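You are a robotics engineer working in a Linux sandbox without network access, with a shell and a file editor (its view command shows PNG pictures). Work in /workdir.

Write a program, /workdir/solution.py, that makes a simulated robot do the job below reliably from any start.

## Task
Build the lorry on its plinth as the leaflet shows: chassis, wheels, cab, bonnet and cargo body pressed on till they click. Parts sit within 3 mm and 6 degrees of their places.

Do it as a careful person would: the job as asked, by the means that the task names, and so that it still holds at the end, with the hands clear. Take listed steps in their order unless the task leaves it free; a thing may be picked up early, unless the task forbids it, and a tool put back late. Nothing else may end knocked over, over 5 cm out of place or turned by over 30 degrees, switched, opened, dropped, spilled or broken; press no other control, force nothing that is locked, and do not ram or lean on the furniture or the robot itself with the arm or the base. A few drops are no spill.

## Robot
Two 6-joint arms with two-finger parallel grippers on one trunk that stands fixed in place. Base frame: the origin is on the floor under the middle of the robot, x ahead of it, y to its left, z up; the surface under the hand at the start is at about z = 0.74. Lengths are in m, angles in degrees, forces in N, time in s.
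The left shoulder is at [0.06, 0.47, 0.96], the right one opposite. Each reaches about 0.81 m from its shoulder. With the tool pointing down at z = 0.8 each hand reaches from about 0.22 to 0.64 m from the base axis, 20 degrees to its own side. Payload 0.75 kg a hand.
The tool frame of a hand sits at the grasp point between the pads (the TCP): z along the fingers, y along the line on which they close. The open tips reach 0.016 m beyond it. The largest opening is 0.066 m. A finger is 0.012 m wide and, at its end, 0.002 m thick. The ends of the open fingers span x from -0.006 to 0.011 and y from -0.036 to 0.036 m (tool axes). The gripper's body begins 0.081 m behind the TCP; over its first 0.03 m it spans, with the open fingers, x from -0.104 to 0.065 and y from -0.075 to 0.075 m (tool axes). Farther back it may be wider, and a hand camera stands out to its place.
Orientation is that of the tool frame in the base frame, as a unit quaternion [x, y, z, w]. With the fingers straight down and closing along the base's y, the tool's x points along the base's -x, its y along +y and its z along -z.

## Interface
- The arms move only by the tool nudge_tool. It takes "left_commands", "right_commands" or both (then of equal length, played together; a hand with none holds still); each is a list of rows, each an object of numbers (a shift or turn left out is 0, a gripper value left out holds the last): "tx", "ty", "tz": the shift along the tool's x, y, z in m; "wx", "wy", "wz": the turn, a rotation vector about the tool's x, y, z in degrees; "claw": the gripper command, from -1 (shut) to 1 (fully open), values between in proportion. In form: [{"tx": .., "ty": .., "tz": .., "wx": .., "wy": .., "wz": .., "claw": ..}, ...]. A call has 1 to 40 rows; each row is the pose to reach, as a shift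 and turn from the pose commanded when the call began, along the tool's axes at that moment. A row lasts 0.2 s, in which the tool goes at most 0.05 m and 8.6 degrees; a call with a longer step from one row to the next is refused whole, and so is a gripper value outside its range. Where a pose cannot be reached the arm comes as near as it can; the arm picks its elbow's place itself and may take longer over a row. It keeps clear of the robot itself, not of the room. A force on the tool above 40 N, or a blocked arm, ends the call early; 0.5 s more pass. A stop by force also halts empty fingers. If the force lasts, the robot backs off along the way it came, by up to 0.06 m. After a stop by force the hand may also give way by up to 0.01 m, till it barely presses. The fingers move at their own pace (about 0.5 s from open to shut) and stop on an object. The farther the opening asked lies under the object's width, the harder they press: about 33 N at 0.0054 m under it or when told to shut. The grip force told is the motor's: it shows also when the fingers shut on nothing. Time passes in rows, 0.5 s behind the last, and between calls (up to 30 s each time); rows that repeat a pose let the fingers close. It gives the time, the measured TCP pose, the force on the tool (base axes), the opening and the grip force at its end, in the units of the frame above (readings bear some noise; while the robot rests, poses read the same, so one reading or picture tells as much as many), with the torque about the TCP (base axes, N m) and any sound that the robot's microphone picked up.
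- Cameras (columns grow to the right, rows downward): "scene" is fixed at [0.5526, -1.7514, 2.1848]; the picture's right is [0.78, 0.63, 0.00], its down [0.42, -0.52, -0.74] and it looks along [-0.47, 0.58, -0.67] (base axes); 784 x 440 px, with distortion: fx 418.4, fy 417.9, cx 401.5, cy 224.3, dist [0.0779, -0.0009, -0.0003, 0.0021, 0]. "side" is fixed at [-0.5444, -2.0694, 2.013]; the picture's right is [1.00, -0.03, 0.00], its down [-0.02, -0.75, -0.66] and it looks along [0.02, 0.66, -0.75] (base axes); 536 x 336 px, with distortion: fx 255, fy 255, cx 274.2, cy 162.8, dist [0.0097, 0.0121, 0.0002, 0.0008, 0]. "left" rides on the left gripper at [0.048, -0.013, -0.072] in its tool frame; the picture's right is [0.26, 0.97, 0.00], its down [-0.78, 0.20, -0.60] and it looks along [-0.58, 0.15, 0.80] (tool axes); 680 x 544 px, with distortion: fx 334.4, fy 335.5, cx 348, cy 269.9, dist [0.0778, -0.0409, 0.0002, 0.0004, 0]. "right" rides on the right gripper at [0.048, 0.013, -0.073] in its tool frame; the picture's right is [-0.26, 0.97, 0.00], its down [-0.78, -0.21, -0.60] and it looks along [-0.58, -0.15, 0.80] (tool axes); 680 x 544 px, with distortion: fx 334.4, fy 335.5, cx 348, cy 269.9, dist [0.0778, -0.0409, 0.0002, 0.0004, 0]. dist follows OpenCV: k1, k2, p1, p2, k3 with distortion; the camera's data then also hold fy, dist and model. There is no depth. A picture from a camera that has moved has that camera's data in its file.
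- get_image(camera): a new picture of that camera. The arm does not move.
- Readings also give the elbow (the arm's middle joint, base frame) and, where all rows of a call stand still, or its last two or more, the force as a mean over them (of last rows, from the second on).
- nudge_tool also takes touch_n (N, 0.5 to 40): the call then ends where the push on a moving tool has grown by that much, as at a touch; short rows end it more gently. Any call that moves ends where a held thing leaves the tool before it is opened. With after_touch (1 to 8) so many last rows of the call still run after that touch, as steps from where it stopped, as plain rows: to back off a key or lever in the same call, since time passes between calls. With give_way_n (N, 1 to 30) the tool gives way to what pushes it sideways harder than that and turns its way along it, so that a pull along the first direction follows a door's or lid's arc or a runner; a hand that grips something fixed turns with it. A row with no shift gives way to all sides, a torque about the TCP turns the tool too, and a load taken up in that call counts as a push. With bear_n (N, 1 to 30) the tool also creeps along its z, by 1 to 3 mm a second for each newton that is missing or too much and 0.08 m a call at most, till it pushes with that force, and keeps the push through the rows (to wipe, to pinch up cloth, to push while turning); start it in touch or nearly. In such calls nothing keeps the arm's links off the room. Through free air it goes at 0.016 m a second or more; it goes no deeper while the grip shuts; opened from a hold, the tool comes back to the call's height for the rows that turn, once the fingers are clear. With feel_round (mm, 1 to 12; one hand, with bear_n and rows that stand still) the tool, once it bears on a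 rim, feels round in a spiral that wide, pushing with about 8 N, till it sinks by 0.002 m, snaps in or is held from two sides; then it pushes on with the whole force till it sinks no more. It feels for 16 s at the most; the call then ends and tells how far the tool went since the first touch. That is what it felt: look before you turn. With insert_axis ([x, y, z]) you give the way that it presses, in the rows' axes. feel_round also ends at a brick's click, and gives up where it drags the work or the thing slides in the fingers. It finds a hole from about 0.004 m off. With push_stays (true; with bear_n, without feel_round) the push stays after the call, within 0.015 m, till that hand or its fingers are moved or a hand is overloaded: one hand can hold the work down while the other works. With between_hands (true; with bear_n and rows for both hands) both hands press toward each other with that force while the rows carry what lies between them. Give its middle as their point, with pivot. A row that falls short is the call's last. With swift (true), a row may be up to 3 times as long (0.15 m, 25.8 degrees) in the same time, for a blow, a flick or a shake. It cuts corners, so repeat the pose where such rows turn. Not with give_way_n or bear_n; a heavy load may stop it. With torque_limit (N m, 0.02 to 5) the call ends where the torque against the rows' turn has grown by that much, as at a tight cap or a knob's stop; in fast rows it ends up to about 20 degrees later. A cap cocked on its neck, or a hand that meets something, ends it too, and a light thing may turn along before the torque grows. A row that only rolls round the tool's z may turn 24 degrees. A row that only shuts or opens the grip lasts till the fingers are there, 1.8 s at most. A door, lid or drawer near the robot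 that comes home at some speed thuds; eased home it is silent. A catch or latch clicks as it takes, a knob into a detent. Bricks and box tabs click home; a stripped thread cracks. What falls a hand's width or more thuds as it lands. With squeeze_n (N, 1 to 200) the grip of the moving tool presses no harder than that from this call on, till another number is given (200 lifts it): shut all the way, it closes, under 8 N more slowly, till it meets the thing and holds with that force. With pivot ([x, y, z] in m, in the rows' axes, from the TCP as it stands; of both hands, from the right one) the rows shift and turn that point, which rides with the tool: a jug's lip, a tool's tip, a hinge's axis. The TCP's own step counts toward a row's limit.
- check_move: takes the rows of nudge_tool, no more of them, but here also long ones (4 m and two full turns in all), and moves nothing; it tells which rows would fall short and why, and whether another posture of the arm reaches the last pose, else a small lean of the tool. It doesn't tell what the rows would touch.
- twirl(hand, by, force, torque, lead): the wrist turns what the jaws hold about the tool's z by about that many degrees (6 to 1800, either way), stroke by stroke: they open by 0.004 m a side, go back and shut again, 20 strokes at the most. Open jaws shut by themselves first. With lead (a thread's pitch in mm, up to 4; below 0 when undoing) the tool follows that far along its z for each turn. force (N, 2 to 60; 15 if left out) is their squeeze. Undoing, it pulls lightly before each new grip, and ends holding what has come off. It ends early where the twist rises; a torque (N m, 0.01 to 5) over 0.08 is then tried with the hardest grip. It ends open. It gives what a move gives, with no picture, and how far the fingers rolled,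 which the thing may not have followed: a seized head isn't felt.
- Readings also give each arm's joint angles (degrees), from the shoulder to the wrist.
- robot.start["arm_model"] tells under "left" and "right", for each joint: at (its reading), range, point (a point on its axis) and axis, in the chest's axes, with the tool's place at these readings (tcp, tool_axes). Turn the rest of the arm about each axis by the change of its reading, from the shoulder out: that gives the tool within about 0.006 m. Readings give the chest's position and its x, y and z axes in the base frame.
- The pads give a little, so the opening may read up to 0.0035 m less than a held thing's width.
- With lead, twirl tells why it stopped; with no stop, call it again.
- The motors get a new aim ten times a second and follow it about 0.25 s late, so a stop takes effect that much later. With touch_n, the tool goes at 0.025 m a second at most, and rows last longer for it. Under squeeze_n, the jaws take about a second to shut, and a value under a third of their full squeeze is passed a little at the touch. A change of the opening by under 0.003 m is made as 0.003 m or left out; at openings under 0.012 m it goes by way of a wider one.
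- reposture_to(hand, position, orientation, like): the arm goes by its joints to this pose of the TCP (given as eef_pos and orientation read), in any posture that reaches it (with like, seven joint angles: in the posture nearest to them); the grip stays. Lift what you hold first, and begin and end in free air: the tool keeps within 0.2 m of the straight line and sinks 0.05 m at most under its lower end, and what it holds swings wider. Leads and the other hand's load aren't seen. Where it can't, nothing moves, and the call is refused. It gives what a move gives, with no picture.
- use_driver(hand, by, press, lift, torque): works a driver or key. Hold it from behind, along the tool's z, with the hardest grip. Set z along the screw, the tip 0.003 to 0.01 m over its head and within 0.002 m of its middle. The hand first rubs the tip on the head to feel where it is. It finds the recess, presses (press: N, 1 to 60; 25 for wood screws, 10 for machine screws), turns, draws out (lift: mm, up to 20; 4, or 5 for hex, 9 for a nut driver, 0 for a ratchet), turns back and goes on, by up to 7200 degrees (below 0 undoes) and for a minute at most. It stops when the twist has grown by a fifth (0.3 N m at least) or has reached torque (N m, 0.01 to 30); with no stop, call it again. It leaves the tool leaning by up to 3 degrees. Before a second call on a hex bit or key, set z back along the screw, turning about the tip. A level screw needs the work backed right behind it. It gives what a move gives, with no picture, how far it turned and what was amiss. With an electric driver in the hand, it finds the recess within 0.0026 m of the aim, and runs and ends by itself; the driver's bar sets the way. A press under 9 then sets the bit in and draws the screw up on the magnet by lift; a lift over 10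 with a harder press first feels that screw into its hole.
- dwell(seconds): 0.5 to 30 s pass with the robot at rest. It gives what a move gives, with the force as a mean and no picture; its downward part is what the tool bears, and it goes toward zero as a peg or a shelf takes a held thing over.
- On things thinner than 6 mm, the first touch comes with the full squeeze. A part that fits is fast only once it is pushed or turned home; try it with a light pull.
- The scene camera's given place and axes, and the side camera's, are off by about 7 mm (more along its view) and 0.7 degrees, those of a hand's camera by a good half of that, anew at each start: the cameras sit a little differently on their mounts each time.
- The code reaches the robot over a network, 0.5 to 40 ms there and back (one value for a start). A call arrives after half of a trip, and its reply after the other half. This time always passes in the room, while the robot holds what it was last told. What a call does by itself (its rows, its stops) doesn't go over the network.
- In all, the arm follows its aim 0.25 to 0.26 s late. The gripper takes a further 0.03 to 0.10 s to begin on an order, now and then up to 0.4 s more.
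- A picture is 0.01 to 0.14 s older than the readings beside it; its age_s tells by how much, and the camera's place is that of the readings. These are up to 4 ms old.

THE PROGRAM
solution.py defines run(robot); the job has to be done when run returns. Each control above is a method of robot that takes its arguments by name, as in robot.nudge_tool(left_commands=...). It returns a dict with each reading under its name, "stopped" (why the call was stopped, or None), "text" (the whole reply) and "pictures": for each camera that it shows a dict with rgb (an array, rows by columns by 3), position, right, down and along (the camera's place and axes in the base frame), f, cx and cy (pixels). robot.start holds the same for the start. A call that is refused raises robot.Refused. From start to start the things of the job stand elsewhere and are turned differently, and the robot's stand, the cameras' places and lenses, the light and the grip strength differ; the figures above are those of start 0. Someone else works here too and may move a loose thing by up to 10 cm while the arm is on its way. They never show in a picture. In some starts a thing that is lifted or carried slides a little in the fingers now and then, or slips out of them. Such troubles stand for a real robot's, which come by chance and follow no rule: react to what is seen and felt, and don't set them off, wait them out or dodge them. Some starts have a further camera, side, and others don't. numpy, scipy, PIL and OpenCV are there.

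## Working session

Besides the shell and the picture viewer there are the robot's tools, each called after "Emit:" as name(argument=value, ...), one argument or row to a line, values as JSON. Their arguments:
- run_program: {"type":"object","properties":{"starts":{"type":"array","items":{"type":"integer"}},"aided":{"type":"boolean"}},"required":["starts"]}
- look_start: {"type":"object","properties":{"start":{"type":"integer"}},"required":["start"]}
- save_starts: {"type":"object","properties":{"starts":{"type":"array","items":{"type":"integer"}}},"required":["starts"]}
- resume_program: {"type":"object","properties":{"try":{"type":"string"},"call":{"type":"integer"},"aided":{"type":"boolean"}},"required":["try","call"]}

Start 0 reads:
time: 0.0
left_eef_pos: [0.3379, 0.4358, 0.9897]
left_orientation: [0.0, 1.0, 0.001, -0.004]
left_force: [-1.1, -0.3, 0.3]
left_ft_torque: [0.01, -0.01, -0.01]
left_gripper_width: 0.0659
left_grip_force: 0.0
left_joint angles: [7.1, -12.8, 0.0, 117.6, -0.1, 75.8, 7.0]
left_elbow: [0.051, 0.471, 1.2661]
right_eef_pos: [0.2895, -0.0121, 1.0148]
right_orientation: [-0.001, 1.0, -0.006, -0.003]
right_force: [0.0, 0.4, -0.5]
right_ft_torque: [-0.01, 0.0, 0.01]
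right_gripper_width: 0.0659
right_grip_force: 0.0
right_joint angles: [63.4, 34.2, 0.0, 48.2, 0.0, 98.4, 63.2]
right_elbow: [0.1581, -0.2749, 1.1752]
chest position: [-0.0002, -0.0, 0.96]
chest axes: [[1.0, 0.0, 0.0], [0.0, 1.0, 0.0], [0.0, 0.0, 1.0]]
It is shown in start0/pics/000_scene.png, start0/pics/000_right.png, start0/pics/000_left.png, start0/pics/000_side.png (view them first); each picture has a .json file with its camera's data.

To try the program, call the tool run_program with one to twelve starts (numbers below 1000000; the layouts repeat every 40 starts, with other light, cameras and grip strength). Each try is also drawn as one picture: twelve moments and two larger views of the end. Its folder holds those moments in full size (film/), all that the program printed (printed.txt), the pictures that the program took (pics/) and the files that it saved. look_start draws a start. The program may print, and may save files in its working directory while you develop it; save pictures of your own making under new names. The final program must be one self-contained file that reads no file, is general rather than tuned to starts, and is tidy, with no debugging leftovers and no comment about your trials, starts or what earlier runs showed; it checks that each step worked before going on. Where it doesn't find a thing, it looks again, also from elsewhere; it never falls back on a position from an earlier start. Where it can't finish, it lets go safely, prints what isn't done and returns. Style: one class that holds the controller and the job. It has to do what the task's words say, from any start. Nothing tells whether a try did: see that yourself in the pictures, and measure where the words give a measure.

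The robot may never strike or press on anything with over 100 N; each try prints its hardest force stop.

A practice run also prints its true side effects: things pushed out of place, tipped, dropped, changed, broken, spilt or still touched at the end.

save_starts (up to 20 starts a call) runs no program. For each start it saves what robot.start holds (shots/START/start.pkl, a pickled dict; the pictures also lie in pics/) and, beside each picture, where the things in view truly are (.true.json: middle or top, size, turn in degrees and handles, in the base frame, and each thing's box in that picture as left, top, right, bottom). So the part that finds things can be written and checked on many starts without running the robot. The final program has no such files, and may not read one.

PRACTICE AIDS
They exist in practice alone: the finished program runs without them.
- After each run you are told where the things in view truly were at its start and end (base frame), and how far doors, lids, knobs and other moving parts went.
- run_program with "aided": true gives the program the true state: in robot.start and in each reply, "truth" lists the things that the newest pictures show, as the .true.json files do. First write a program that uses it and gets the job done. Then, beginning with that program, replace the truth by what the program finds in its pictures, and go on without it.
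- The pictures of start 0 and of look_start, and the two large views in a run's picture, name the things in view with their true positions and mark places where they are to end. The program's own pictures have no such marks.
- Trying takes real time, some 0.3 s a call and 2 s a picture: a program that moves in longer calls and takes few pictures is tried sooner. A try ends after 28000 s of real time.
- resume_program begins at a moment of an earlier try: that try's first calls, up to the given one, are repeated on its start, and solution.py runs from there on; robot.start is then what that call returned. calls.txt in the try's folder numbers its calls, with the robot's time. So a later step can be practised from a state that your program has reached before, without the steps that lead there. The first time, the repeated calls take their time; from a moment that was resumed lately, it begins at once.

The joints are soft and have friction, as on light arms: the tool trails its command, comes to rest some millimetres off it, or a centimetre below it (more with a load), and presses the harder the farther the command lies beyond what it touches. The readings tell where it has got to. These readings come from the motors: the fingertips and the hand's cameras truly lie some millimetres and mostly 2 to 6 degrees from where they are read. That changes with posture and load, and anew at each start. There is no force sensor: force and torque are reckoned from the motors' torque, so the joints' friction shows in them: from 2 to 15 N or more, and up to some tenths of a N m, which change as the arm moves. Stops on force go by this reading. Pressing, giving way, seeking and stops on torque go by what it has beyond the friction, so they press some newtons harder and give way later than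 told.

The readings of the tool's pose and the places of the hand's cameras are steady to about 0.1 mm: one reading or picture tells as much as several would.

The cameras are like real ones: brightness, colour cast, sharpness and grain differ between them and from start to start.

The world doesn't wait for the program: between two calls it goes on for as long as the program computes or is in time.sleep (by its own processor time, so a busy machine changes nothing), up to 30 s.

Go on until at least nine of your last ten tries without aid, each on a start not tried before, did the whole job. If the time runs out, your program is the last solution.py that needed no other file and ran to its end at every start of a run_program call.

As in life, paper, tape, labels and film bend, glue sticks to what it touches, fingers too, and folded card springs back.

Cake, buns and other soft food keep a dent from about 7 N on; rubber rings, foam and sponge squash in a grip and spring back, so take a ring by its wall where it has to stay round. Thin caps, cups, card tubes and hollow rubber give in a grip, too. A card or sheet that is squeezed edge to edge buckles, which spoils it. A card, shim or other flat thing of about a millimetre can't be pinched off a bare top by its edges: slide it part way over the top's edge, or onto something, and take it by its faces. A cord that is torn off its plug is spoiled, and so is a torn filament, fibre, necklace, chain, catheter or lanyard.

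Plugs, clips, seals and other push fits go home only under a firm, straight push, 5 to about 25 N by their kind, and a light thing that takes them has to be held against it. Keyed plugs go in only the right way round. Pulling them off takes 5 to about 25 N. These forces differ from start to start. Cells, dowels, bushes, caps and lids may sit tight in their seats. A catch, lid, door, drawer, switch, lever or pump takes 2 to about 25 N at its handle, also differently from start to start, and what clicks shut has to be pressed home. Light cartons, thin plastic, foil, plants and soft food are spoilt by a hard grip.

```bash
cd /workdir; ls -laR . | head -50; cat start0/pics/*.json | head -150; nproc; free -g; python3 -c "import cv2, scipy, numpy; print(cv2.__version__, scipy.__version__, numpy.__version__)"
```

```text
.:
total 16
drwxr-xr-x  4 agent agent 4096 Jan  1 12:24 .
drwxr-xr-x 22 root  root  4096 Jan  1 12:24 ..
drwxr-xr-x  2 agent agent 4096 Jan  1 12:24 pics
drwxr-xr-x  3 agent agent 4096 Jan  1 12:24 start0

./pics:
total 8
drwxr-xr-x 2 agent agent 4096 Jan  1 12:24 .
drwxr-xr-x 4 agent agent 4096 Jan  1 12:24 ..

./start0:
total 12
drwxr-xr-x 3 agent agent 4096 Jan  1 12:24 .
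drwxr-xr-x 4 agent agent 4096 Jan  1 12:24 ..
drwxr-xr-x 2 agent agent 4096 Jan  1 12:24 pics

./start0/pics:
total 1624
drwxr-xr-x 2 agent agent   4096 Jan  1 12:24 .
drwxr-xr-x 3 agent agent   4096 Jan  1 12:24 ..
-rw-r--r-- 1 agent agent    274 Jan  1  1970 000_left.json
-rw-r--r-- 1 agent agent 473827 Jan  1  1970 000_left.png
-rw-r--r-- 1 agent agent    277 Jan  1  1970 000_right.json
-rw-r--r-- 1 agent agent 459074 Jan  1  1970 000_right.png
-rw-r--r-- 1 agent agent    276 Jan  1  1970 000_scene.json
-rw-r--r-- 1 agent agent 445586 Jan  1  1970 000_scene.png
-rw-r--r-- 1 agent agent    275 Jan  1  1970 000_side.json
-rw-r--r-- 1 agent agent 251341 Jan  1  1970 000_side.png
{"position": [0.2907, 0.423, 1.0628], "right": [-0.2551, 0.9669, 0.0036], "down": [0.7798, 0.2035, 0.5919], "along": [0.5717, 0.1538, -0.806], "f": 334.4, "cx": 348.0, "cy": 269.9, "fy": 335.5, "dist": [0.0778, -0.0409, 0.0002, 0.0004, 0], "model": "radial", "age_s": 0.038}{"position": [0.2416, 0.0016, 1.0883], "right": [0.2547, 0.9669, -0.0143], "down": [0.7791, -0.1964, 0.5954], "along": [0.573, -0.1628, -0.8033], "f": 334.4, "cx": 348.0, "cy": 269.9, "fy": 335.5, "dist": [0.0778, -0.0409, 0.0002, 0.0004, 0], "model": "radial", "age_s": 0.057}{"position": [0.5526, -1.7514, 2.1848], "right": [0.7788, 0.6272, 0.0], "down": [0.419, -0.5203, -0.7441], "along": [-0.4667, 0.5795, -0.6681], "f": 418.4, "cx": 401.5, "cy": 224.3, "fy": 417.9, "dist": [0.0779, -0.0009, -0.0003, 0.0021, 0], "model": "radial", "age_s": 0.082}{"position": [-0.5444, -2.0694, 2.013], "right": [0.9995, -0.0332, 0.0], "down": [-0.0248, -0.7477, -0.6636], "along": [0.022, 0.6633, -0.7481], "f": 255.0, "cx": 274.2, "cy": 162.8, "fy": 255.0, "dist": [0.0097, 0.0121, 0.0002, 0.0008, 0], "model": "radial", "age_s": 0.105}2
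               total        used        free      shared  buff/cache   available
Mem:               3           0           3           0           0           3
Swap:              0           0           0
4.12.0 1.16.1 2.3.5
```

View /workdir/start0/pics/000_scene.png

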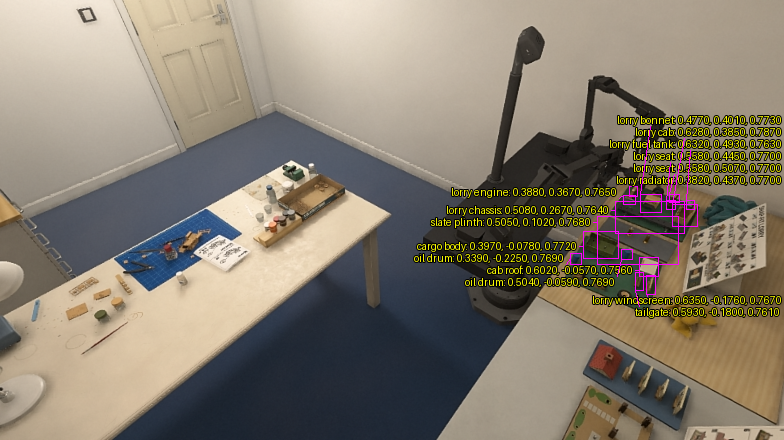

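View /workdir/start0/pics/000_right.png

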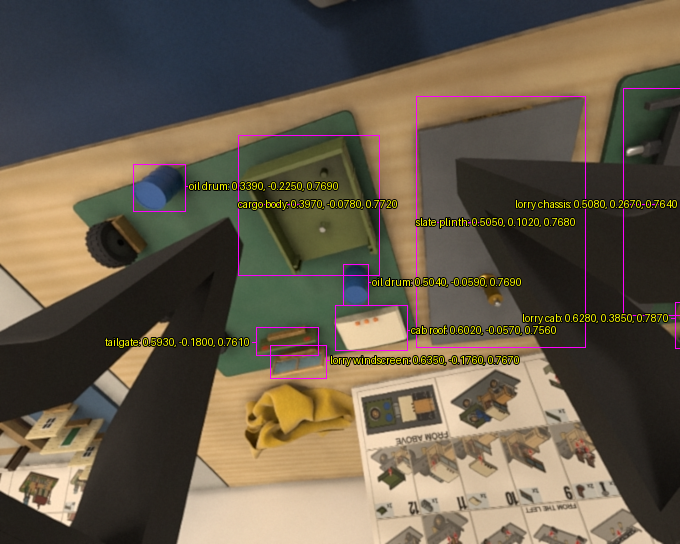

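View /workdir/start0/pics/000_left.png

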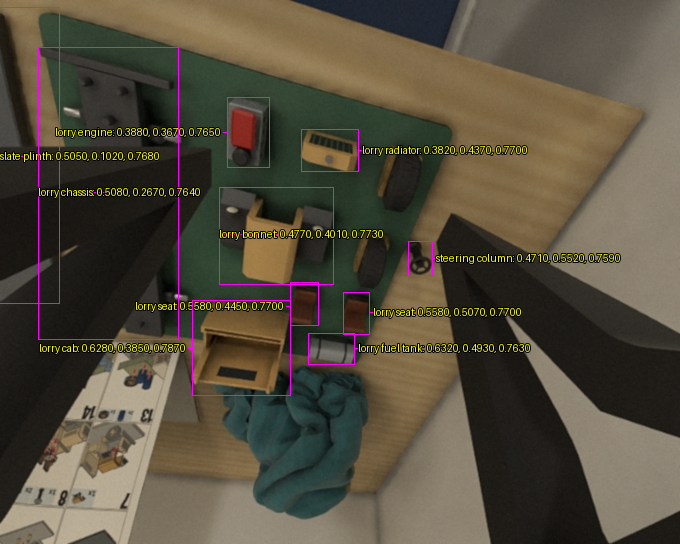

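View /workdir/start0/pics/000_side.png

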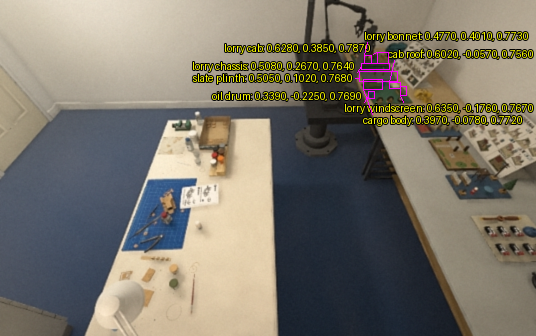

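Emit:
save_starts(
  starts=[0,1,2,3,4,5,6,7,8,9,10,11,12,13,14,15,16,17,18,19],
)

```text
shots/0: start.pkl, pics/000_scene.true.json, pics/000_right.true.json, pics/000_left.true.json, pics/000_side.true.json
shots/1: start.pkl, pics/000_scene.true.json, pics/000_right.true.json, pics/000_left.true.json, pics/000_side.true.json
shots/2: start.pkl, pics/000_scene.true.json, pics/000_right.true.json, pics/000_left.true.json
shots/3: start.pkl, pics/000_scene.true.json, pics/000_right.true.json, pics/000_left.true.json, pics/000_side.true.json
shots/4: start.pkl, pics/000_scene.true.json, pics/000_right.true.json, pics/000_left.true.json, pics/000_side.true.json
shots/5: start.pkl, pics/000_scene.true.json, pics/000_right.true.json, pics/000_left.true.json, pics/000_side.true.json
shots/6: start.pkl, pics/000_scene.true.json, pics/000_right.true.json, pics/000_left.true.json, pics/000_side.true.json
shots/7: start.pkl, pics/000_scene.true.json, pics/000_right.true.json, pics/000_left.true.json, pics/000_side.true.json
shots/8: start.pkl, pics/000_scene.true.json, pics/000_right.true.json, pics/000_left.true.json, pics/000_side.true.json
shots/9: start.pkl, pics/000_scene.true.json, pics/000_right.true.json, pics/000_left.true.json, pics/000_side.true.json
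shots/10: start.pkl, pics/000_scene.true.json, pics/000_right.true.json, pics/000_left.true.json, pics/000_side.true.json
shots/11: start.pkl, pics/000_scene.true.json, pics/000_right.true.json, pics/000_left.true.json, pics/000_side.true.json
shots/12: start.pkl, pics/000_scene.true.json, pics/000_right.true.json, pics/000_left.true.json, pics/000_side.true.json
shots/13: start.pkl, pics/000_scene.true.json, pics/000_right.true.json, pics/000_left.true.json, pics/000_side.true.json
shots/14: start.pkl, pics/000_scene.true.json, pics/000_right.true.json, pics/000_left.true.json, pics/000_side.true.json
shots/15: start.pkl, pics/000_scene.true.json, pics/000_right.true.json, pics/000_left.true.json
shots/16: start.pkl, pics/000_scene.true.json, pics/000_right.true.json, pics/000_left.true.json
shots/17: start.pkl, pics/000_scene.true.json, pics/000_right.true.json, pics/000_left.true.json, pics/000_side.true.json
shots/18: start.pkl, pics/000_scene.true.json, pics/000_right.true.json, pics/000_left.true.json, pics/000_side.true.json
shots/19: start.pkl, pics/000_scene.true.json, pics/000_right.true.json, pics/000_left.true.json, pics/000_side.true.json
```

Emit:
look_start(
  start=1,
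)

```text
time: 0.0
left_eef_pos: [0.3183, 0.3609, 1.0424]
left_orientation: [0.001, 1.0, 0.001, -0.004]
left_force: [-0.1, 0.0, -0.4]
left_ft_torque: [0.03, 0.01, -0.02]
left_gripper_width: 0.0661
left_grip_force: 0.1
left_joint angles: [22.8, -14.4, 0.0, 108.9, 0.1, 86.0, 22.7]
left_elbow: [0.044, 0.4772, 1.2651]
right_eef_pos: [0.3989, -0.5925, 0.9372]
right_orientation: [0.001, 1.0, 0.007, -0.017]
right_force: [0.2, 0.9, 0.4]
right_ft_torque: [0.02, 0.0, 0.04]
right_gripper_width: 0.0661
right_grip_force: 0.0
right_joint angles: [-19.9, 6.1, 0.0, 106.5, 0.0, 69.5, -19.9]
right_elbow: [0.145, -0.5009, 1.2519]
chest position: [-0.0001, 0.0, 0.96]
chest axes: [[1.0, -0.0002, 0.0], [0.0002, 1.0, 0.0], [0.0, 0.0, 1.0]]
pictures: runs/002_start1/pics/000_scene.png, runs/002_start1/pics/000_right.png, runs/002_start1/pics/000_left.png, runs/002_start1/pics/000_side.png
```

```bash
cd /workdir; ls -R shots/0 runs | head -40; cat shots/0/pics/000_scene.true.json; echo; cat shots/0/pics/000_left.true.json; echo;  cat shots/0/pics/000_right.true.json; python3 -c "
import pickle
d=pickle.load(open('shots/0/start.pkl','rb'))
for k,v in d.items():
    if k=='pictures':
        for c,p in v.items(): print(c,{a:(b if a!='rgb' else b.shape) for a,b in p.items()})
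    else: print(k,v)
"; which gcc g++ cc clang; pip list 2>/dev/null
```

```text
runs:
002_start1

runs/002_start1:
pics

runs/002_start1/pics:
000_left.json
000_left.png
000_right.json
000_right.png
000_scene.json
000_scene.png
000_side.json
000_side.png

shots/0:
pics
start.pkl

shots/0/pics:
000_left.json
000_left.png
000_left.true.json
000_right.json
000_right.png
000_right.true.json
000_scene.json
000_scene.png
000_scene.true.json
000_side.json
000_side.png
000_side.true.json
{"time_s": 0.0, "things": [{"name": "slate plinth", "centre": [0.505, 0.102, 0.768], "size": [0.144, 0.31, 0.057], "yaw": -92.0, "tilt": 0, "foot_top_z": [0.74, 0.797], "box": [597, 216, 678, 264]}, {"name": "lorry engine", "centre": [0.388, 0.367, 0.765], "size": [0.026, 0.044, 0.035], "yaw": -90.0, "tilt": 0, "foot_top_z": [0.748, 0.783], "box": [623, 195, 635, 204]}, {"name": "lorry radiator", "centre": [0.382, 0.437, 0.77], "size": [0.044, 0.012, 0.044], "yaw": -90.0, "tilt": 0, "foot_top_z": [0.748, 0.792], "box": [629, 186, 637, 196]}, {"name": "lorry seat", "centre": [0.558, 0.507, 0.77], "size": [0.026, 0.024, 0.044], "yaw": -90.0, "tilt": 0, "foot_top_z": [0.748, 0.792], "box": [669, 194, 679, 202]}, {"name": "lorry seat", "centre": [0.558, 0.445, 0.77], "size": [0.026, 0.024, 0.044], "yaw": -90.0, "tilt": 0, "foot_top_z": [0.748, 0.792], "box": [666, 200, 675, 209]}, {"name": "steering column", "centre": [0.471, 0.552, 0.759], "size": [0.023, 0.023, 0.039], "yaw": -15.0, "tilt": 0, "foot_top_z": [0.74, 0.779]}, {"name": "lorry windscreen", "centre": [0.635, -0.176, 0.767], "size": [0.084, 0.004, 0.038], "yaw": -85.0, "tilt": 0, "foot_top_z": [0.748, 0.786], "box": [646, 275, 655, 294]}, {"name": "cab roof", "centre": [0.602, -0.057, 0.756], "size": [0.092, 0.058, 0.016], "yaw": -85.0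, "tilt": 0, "foot_top_z": [0.748, 0.764], "box": [639, 257, 658, 276]}, {"name": "lorry fuel tank", "centre": [0.632, 0.493, 0.763], "size": [0.056, 0.02, 0.031], "yaw": -90.0, "tilt": 0, "foot_top_z": [0.748, 0.779], "box": [686, 200, 694, 209]}, {"name": "oil drum", "centre": [0.504, -0.059, 0.769], "size": [0.028, 0.028, 0.042], "yaw": -134.0, "tilt": 0, "foot_top_z": [0.748, 0.79], "box": [621, 249, 632, 259]}, {"name": "oil drum", "centre": [0.339, -0.225, 0.769], "size": [0.028, 0.028, 0.042], "yaw": -103.0, "tilt": 0, "foot_top_z": [0.748, 0.79], "box": [570, 253, 581, 264]}, {"name": "tailgate", "centre": [0.593, -0.18, 0.761], "size": [0.092, 0.004, 0.026], "yaw": -85.0, "tilt": 0, "foot_top_z": [0.748, 0.774], "box": [635, 272, 643, 290]}, {"name": "lorry chassis", "centre": [0.508, 0.267, 0.764], "size": [0.088, 0.288, 0.032], "yaw": -90.0, "tilt": 0, "foot_top_z": [0.748, 0.78], "box": [615, 201, 684, 233]}, {"name": "lorry cab", "centre": [0.628, 0.385, 0.787], "size": [0.092, 0.06, 0.079], "yaw": -90.0, "tilt": 0, "foot_top_z": [0.748, 0.827], "box": [672, 204, 697, 226]}, {"name": "lorry bonnet", "centre": [0.477, 0.401, 0.773], "size": [0.104, 0.07, 0.05], "yaw": -90.0, "tilt": 0, "foot_top_z": [0.748, 0.798], "box": [640, 194, 661, 212]}, {"name": "cargo body", "centre": [0.397, -0.078, 0.772], "size": [0.1, 0.12, 0.048], "yaw": -85.0, "tilt": 0, "foot_top_z": [0.748, 0.796], "box": [583, 231, 618, 258]}]}
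{"time_s": 0.0, "things": [{"name": "slate plinth", "centre": [0.505, 0.102, 0.768], "size": [0.144, 0.31, 0.057], "yaw": -92.0, "tilt": 0, "foot_top_z": [0.74, 0.797], "box": [-12, 7, 59, 303]}, {"name": "lorry engine", "centre": [0.388, 0.367, 0.765], "size": [0.026, 0.044, 0.035], "yaw": -90.0, "tilt": 0, "foot_top_z": [0.748, 0.783], "box": [227, 97, 269, 167]}, {"name": "lorry radiator", "centre": [0.382, 0.437, 0.77], "size": [0.044, 0.012, 0.044], "yaw": -90.0, "tilt": 0, "foot_top_z": [0.748, 0.792], "box": [301, 129, 358, 171]}, {"name": "lorry seat", "centre": [0.558, 0.507, 0.77], "size": [0.026, 0.024, 0.044], "yaw": -90.0, "tilt": 0, "foot_top_z": [0.748, 0.792], "box": [343, 292, 369, 334]}, {"name": "lorry seat", "centre": [0.558, 0.445, 0.77], "size": [0.026, 0.024, 0.044], "yaw": -90.0, "tilt": 0, "foot_top_z": [0.748, 0.792], "box": [290, 282, 318, 325]}, {"name": "steering column", "centre": [0.471, 0.552, 0.759], "size": [0.023, 0.023, 0.039], "yaw": -15.0, "tilt": 0, "foot_top_z": [0.74, 0.779], "box": [408, 241, 432, 275]}, {"name": "lorry windscreen", "centre": [0.635, -0.176, 0.767], "size": [0.084, 0.004, 0.038], "yaw": -85.0, "tilt": 0, "foot_top_z": [0.748, 0.786]}, {"name": "cab roof", "centre": [0.602, -0.057, 0.756], "size": [0.092, 0.058, 0.016], "yaw": -85.0, "tilt": 0, "foot_top_z": [0.748, 0.764]}, {"name": "lorry fuel tank", "centre": [0.632, 0.493, 0.763], "size": [0.056, 0.02, 0.031], "yaw": -90.0, "tilt": 0, "foot_top_z": [0.748, 0.779], "box": [308, 333, 354, 364]}, {"name": "oil drum", "centre": [0.504, -0.059, 0.769], "size": [0.028, 0.028, 0.042], "yaw": -134.0, "tilt": 0, "foot_top_z": [0.748, 0.79]}, {"name": "oil drum", "centre": [0.339, -0.225, 0.769], "size": [0.028, 0.028, 0.042], "yaw": -103.0, "tilt": 0, "foot_top_z": [0.748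, 0.79]}, {"name": "tailgate", "centre": [0.593, -0.18, 0.761], "size": [0.092, 0.004, 0.026], "yaw": -85.0, "tilt": 0, "foot_top_z": [0.748, 0.774]}, {"name": "lorry chassis", "centre": [0.508, 0.267, 0.764], "size": [0.088, 0.288, 0.032], "yaw": -90.0, "tilt": 0, "foot_top_z": [0.748, 0.78], "box": [38, 47, 178, 339]}, {"name": "lorry cab", "centre": [0.628, 0.385, 0.787], "size": [0.092, 0.06, 0.079], "yaw": -90.0, "tilt": 0, "foot_top_z": [0.748, 0.827], "box": [192, 300, 290, 395]}, {"name": "lorry bonnet", "centre": [0.477, 0.401, 0.773], "size": [0.104, 0.07, 0.05], "yaw": -90.0, "tilt": 0, "foot_top_z": [0.748, 0.798], "box": [219, 187, 333, 284]}, {"name": "cargo body", "centre": [0.397, -0.078, 0.772], "size": [0.1, 0.12, 0.048], "yaw": -85.0, "tilt": 0, "foot_top_z": [0.748, 0.796]}]}
{"time_s": 0.0, "things": [{"name": "slate plinth", "centre": [0.505, 0.102, 0.768], "size": [0.144, 0.31, 0.057], "yaw": -92.0, "tilt": 0, "foot_top_z": [0.74, 0.797], "box": [416, 96, 585, 347]}, {"name": "lorry engine", "centre": [0.388, 0.367, 0.765], "size": [0.026, 0.044, 0.035], "yaw": -90.0, "tilt": 0, "foot_top_z": [0.748, 0.783]}, {"name": "lorry radiator", "centre": [0.382, 0.437, 0.77], "size": [0.044, 0.012, 0.044], "yaw": -90.0, "tilt": 0, "foot_top_z": [0.748, 0.792]}, {"name": "lorry seat", "centre": [0.558, 0.507, 0.77], "size": [0.026, 0.024, 0.044], "yaw": -90.0, "tilt": 0, "foot_top_z": [0.748, 0.792]}, {"name": "lorry seat", "centre": [0.558, 0.445, 0.77], "size": [0.026, 0.024, 0.044], "yaw": -90.0, "tilt": 0, "foot_top_z": [0.748, 0.792]}, {"name": "steering column", "centre": [0.471, 0.552, 0.759], "size": [0.023, 0.023, 0.039], "yaw": -15.0, "tilt": 0, "foot_top_z": [0.74, 0.779]}, {"name": "lorry windscreen", "centre": [0.635, -0.176, 0.767], "size": [0.084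, 0.004, 0.038], "yaw": -85.0, "tilt": 0, "foot_top_z": [0.748, 0.786], "box": [270, 345, 326, 378]}, {"name": "cab roof", "centre": [0.602, -0.057, 0.756], "size": [0.092, 0.058, 0.016], "yaw": -85.0, "tilt": 0, "foot_top_z": [0.748, 0.764], "box": [335, 305, 407, 350]}, {"name": "lorry fuel tank", "centre": [0.632, 0.493, 0.763], "size": [0.056, 0.02, 0.031], "yaw": -90.0, "tilt": 0, "foot_top_z": [0.748, 0.779]}, {"name": "oil drum", "centre": [0.504, -0.059, 0.769], "size": [0.028, 0.028, 0.042], "yaw": -134.0, "tilt": 0, "foot_top_z": [0.748, 0.79], "box": [343, 264, 368, 305]}, {"name": "oil drum", "centre": [0.339, -0.225, 0.769], "size": [0.028, 0.028, 0.042], "yaw": -103.0, "tilt": 0, "foot_top_z": [0.748, 0.79], "box": [133, 164, 185, 211]}, {"name": "tailgate", "centre": [0.593, -0.18, 0.761], "size": [0.092, 0.004, 0.026], "yaw": -85.0, "tilt": 0, "foot_top_z": [0.748, 0.774], "box": [256, 327, 318, 355]}, {"name": "lorry chassis", "centre": [0.508, 0.267, 0.764], "size": [0.088, 0.288, 0.032], "yaw": -90.0, "tilt": 0, "foot_top_z": [0.748, 0.78], "box": [623, 88, 708, 315]}, {"name": "lorry cab", "centre": [0.628, 0.385, 0.787], "size": [0.092, 0.06, 0.079], "yaw": -90.0, "tilt": 0, "foot_top_z": [0.748, 0.827], "box": [675, 302, 708, 348]}, {"name": "lorry bonnet", "centre": [0.477, 0.401, 0.773], "size": [0.104, 0.07, 0.05], "yaw": -90.0, "tilt": 0, "foot_top_z": [0.748, 0.798]}, {"name": "cargo body", "centre": [0.397, -0.078, 0.772], "size": [0.1, 0.12, 0.048], "yaw": -85.0, "tilt": 0, "foot_top_z": [0.748, 0.796], "box": [238, 135, 379, 275]}]}stopped None
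text time: 0.0
left_eef_pos: [0.3379, 0.4358, 0.9897]
left_orientation: [0.0, 1.0, 0.001, -0.004]
left_force: [-1.1, -0.3, 0.3]
left_ft_torque: [0.01, -0.01, -0.01]
left_gripper_width: 0.0659
left_grip_force: 0.0
left_joint angles: [7.1, -12.8, 0.0, 117.6, -0.1, 75.8, 7.0]
left_elbow: [0.051, 0.471, 1.2661]
right_eef_pos: [0.2895, -0.0121, 1.0148]
right_orientation: [-0.001, 1.0, -0.006, -0.003]
right_force: [0.0, 0.4, -0.5]
right_ft_torque: [-0.01, 0.0, 0.01]
right_gripper_width: 0.0659
right_grip_force: 0.0
right_joint angles: [63.4, 34.2, 0.0, 48.2, 0.0, 98.4, 63.2]
right_elbow: [0.1581, -0.2749, 1.1752]
chest position: [-0.0002, -0.0, 0.96]
chest axes: [[1.0, 0.0, 0.0], [0.0, 1.0, 0.0], [0.0, 0.0, 1.0]]
time 0.0
left_eef_pos [0.3379, 0.4358, 0.9897]
left_orientation [0.0, 1.0, 0.001, -0.004]
left_force [-1.1, -0.3, 0.3]
left_ft_torque [0.01, -0.01, -0.01]
left_gripper_width 0.0659
left_grip_force 0.0
left_joint angles [7.1, -12.8, 0.0, 117.6, -0.1, 75.8, 7.0]
left_elbow [0.051, 0.471, 1.2661]
right_eef_pos [0.2895, -0.0121, 1.0148]
right_orientation [-0.001, 1.0, -0.006, -0.003]
right_force [0.0, 0.4, -0.5]
right_ft_torque [-0.01, 0.0, 0.01]
right_gripper_width 0.0659
right_grip_force 0.0
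right_joint angles [63.4, 34.2, 0.0, 48.2, 0.0, 98.4, 63.2]
right_elbow [0.1581, -0.2749, 1.1752]
chest position [-0.0002, -0.0, 0.96]
chest axes [[1.0, 0.0, 0.0], [0.0, 1.0, 0.0], [0.0, 0.0, 1.0]]
scene {'position': array([ 0.5526, -1.7514,  2.1848]), 'right': array([0.7788, 0.6272, 0.    ]), 'down': array([ 0.419 , -0.5203, -0.7441]), 'along': array([-0.4667,  0.5795, -0.6681]), 'f': 418.4, 'cx': 401.5, 'cy': 224.3, 'fy': 417.9, 'dist': array([ 0.0779, -0.0009, -0.0003,  0.0021,  0.    ]), 'model': 'radial', 'age_s': 0.082, 'rgb': (440, 784, 3)}
right {'position': array([0.2416, 0.0016, 1.0883]), 'right': array([ 0.2547,  0.9669, -0.0143]), 'down': array([ 0.7791, -0.1964,  0.5954]), 'along': array([ 0.573 , -0.1628, -0.8033]), 'f': 334.4, 'cx': 348.0, 'cy': 269.9, 'fy': 335.5, 'dist': array([ 0.0778, -0.0409,  0.0002,  0.0004,  0.    ]), 'model': 'radial', 'age_s': 0.057, 'rgb': (544, 680, 3)}
left {'position': array([0.2907, 0.423 , 1.0628]), 'right': array([-0.2551,  0.9669,  0.0036]), 'down': array([0.7798, 0.2035, 0.5919]), 'along': array([ 0.5717,  0.1538, -0.806 ]), 'f': 334.4, 'cx': 348.0, 'cy': 269.9, 'fy': 335.5, 'dist': array([ 0.0778, -0.0409,  0.0002,  0.0004,  0.    ]), 'model': 'radial', 'age_s': 0.038, 'rgb': (544, 680, 3)}
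side {'position': array([-0.5444, -2.0694,  2.013 ]), 'right': array([ 0.9995, -0.0332,  0.    ]), 'down': array([-0.0248, -0.7477, -0.6636]), 'along': array([ 0.022 ,  0.6633, -0.7481]), 'f': 255.0, 'cx': 274.2, 'cy': 162.8, 'fy': 255.0, 'dist': array([0.0097, 0.0121, 0.0002, 0.0008, 0.    ]), 'model': 'radial', 'age_s': 0.105, 'rgb': (336, 536, 3)}
arm_model {'left': {'at': [7.11, -12.84, 0.0, 117.55, -0.07, 75.76, 7.05], 'range': [[-175.0, 175.0], [-104.0, 70.0], [0.0, 0.0], [2.0, 178.0], [-175.0, 175.0], [-105.0, 126.0], [-175.0, 175.0]], 'point': [[0.06, 0.47, -0.048], [0.06, 0.47, 0.0], [0.06, 0.47, 0.0], [0.0514, 0.4711, 0.3057], [0.2434, 0.4471, 0.2549], [0.3394, 0.4352, 0.2295], [0.3385, 0.4354, 0.1248]], 'axis': [[0.0, 0.0, -1.0], [0.1238, 0.9923, 0.0], [0.0, 0.0, 0.0], [0.1238, 0.9923, 0.0], [-0.9598, 0.1197, 0.254], [0.1241, 0.9923, 0.0011], [0.008, -0.0021, 1.0]], 'slides': [False, False, False, False, False, False, False], 'tcp': [0.3379, 0.4356, 0.0298], 'tool_axes': [[-1.0, 0.0005, 0.0072], [0.0005, 1.0, 0.0021], [-0.0072, 0.0021, -1.0]]}, 'right': {'at': [63.39, 34.19, 0.0, 48.2, 0.01, 98.44, 63.24], 'range': [[-175.0, 175.0], [-104.0, 70.0], [0.0, 0.0], [2.0, 178.0], [-175.0, 175.0], [-105.0, 126.0], [-175.0, 175.0]], 'point': [[0.06, -0.47, -0.0481], [0.06, -0.47, 0.0], [0.06, -0.47, 0.0], [0.1576, -0.2752, 0.2147], [0.2464, -0.098, 0.2412], [0.2908, -0.0094, 0.2544], [0.2901, -0.0107, 0.1497]], 'axis': [[0.0, 0.0, 1.0], [-0.894, 0.448, 0.0], [0.0, 0.0, 0.0], [-0.894, 0.448, 0.0], [0.444, 0.8862, 0.1325], [-0.8941, 0.4479, 0.0002], [-0.0067, -0.0128, -0.9999]], 'slides': [False, False, False, False, False, False, False], 'tcp': [0.2895, -0.0119, 0.0547], 'tool_axes': [[-1.0, -0.0017, 0.0059], [-0.0018, 0.9999, -0.0128], [-0.0059, -0.0128, -0.9999]]}}which: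 no gcc in (/usr/local/sbin:/usr/local/bin:/usr/sbin:/usr/bin:/sbin:/bin)
which: no g++ in (/usr/local/sbin:/usr/local/bin:/usr/sbin:/usr/bin:/sbin:/bin)
which: no cc in (/usr/local/sbin:/usr/local/bin:/usr/sbin:/usr/bin:/sbin:/bin)
which: no clang in (/usr/local/sbin:/usr/local/bin:/usr/sbin:/usr/bin:/sbin:/bin)
```

View /workdir/runs/002_start1/pics/000_left.png

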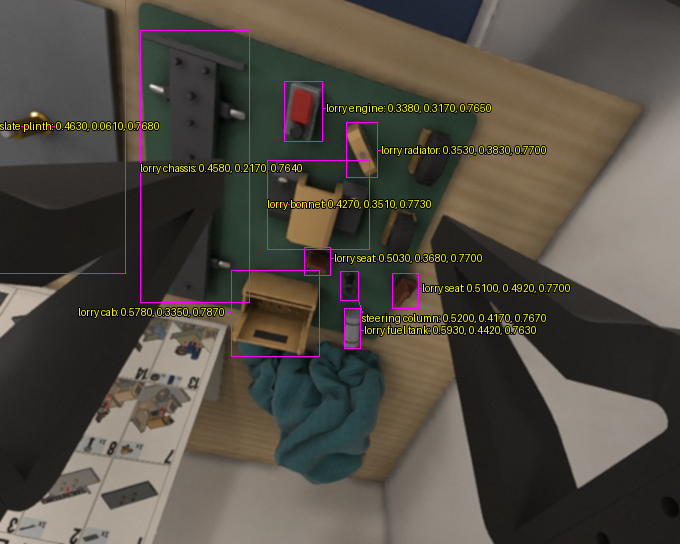

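View /workdir/runs/002_start1/pics/000_scene.png

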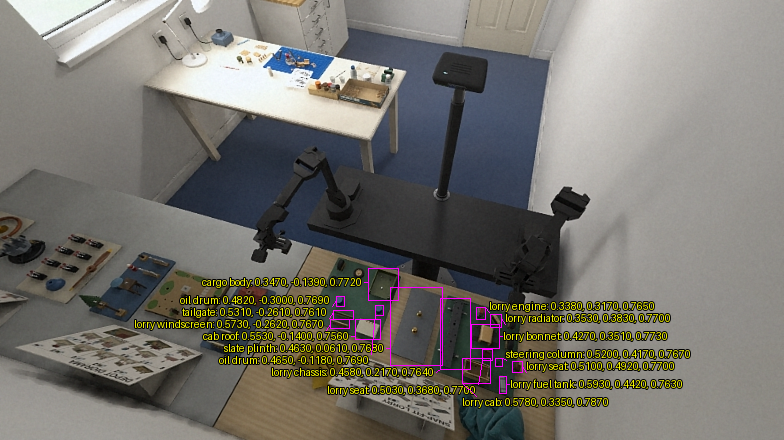

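Emit:
save_starts(
  starts=[20,21,22,23,24,25,26,27,28,29,30,31,32,33,34,35,36,37,38,39],
)

```text
shots/20: start.pkl, pics/000_scene.true.json, pics/000_right.true.json, pics/000_left.true.json, pics/000_side.true.json
shots/21: start.pkl, pics/000_scene.true.json, pics/000_right.true.json, pics/000_left.true.json, pics/000_side.true.json
shots/22: start.pkl, pics/000_scene.true.json, pics/000_right.true.json, pics/000_left.true.json, pics/000_side.true.json
shots/23: start.pkl, pics/000_scene.true.json, pics/000_right.true.json, pics/000_left.true.json, pics/000_side.true.json
shots/24: start.pkl, pics/000_scene.true.json, pics/000_right.true.json, pics/000_left.true.json, pics/000_side.true.json
shots/25: start.pkl, pics/000_scene.true.json, pics/000_right.true.json, pics/000_left.true.json, pics/000_side.true.json
shots/26: start.pkl, pics/000_scene.true.json, pics/000_right.true.json, pics/000_left.true.json, pics/000_side.true.json
shots/27: start.pkl, pics/000_scene.true.json, pics/000_right.true.json, pics/000_left.true.json, pics/000_side.true.json
shots/28: start.pkl, pics/000_scene.true.json, pics/000_right.true.json, pics/000_left.true.json, pics/000_side.true.json
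shots/29: start.pkl, pics/000_scene.true.json, pics/000_right.true.json, pics/000_left.true.json, pics/000_side.true.json
shots/30: start.pkl, pics/000_scene.true.json, pics/000_right.true.json, pics/000_left.true.json, pics/000_side.true.json
shots/31: start.pkl, pics/000_scene.true.json, pics/000_right.true.json, pics/000_left.true.json, pics/000_side.true.json
shots/32: start.pkl, pics/000_scene.true.json, pics/000_right.true.json, pics/000_left.true.json, pics/000_side.true.json
shots/33: start.pkl, pics/000_scene.true.json, pics/000_right.true.json, pics/000_left.true.json, pics/000_side.true.json
shots/34: start.pkl, pics/000_scene.true.json, pics/000_right.true.json, pics/000_left.true.json, pics/000_side.true.json
shots/35: start.pkl, pics/000_scene.true.json, pics/000_right.true.json, pics/000_left.true.json, pics/000_side.true.json
shots/36: start.pkl, pics/000_scene.true.json, pics/000_right.true.json, pics/000_left.true.json, pics/000_side.true.json
shots/37: start.pkl, pics/000_scene.true.json, pics/000_right.true.json, pics/000_left.true.json, pics/000_side.true.json
shots/38: start.pkl, pics/000_scene.true.json, pics/000_right.true.json, pics/000_left.true.json, pics/000_side.true.json
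shots/39: start.pkl, pics/000_scene.true.json, pics/000_right.true.json, pics/000_left.true.json, pics/000_side.true.json
```

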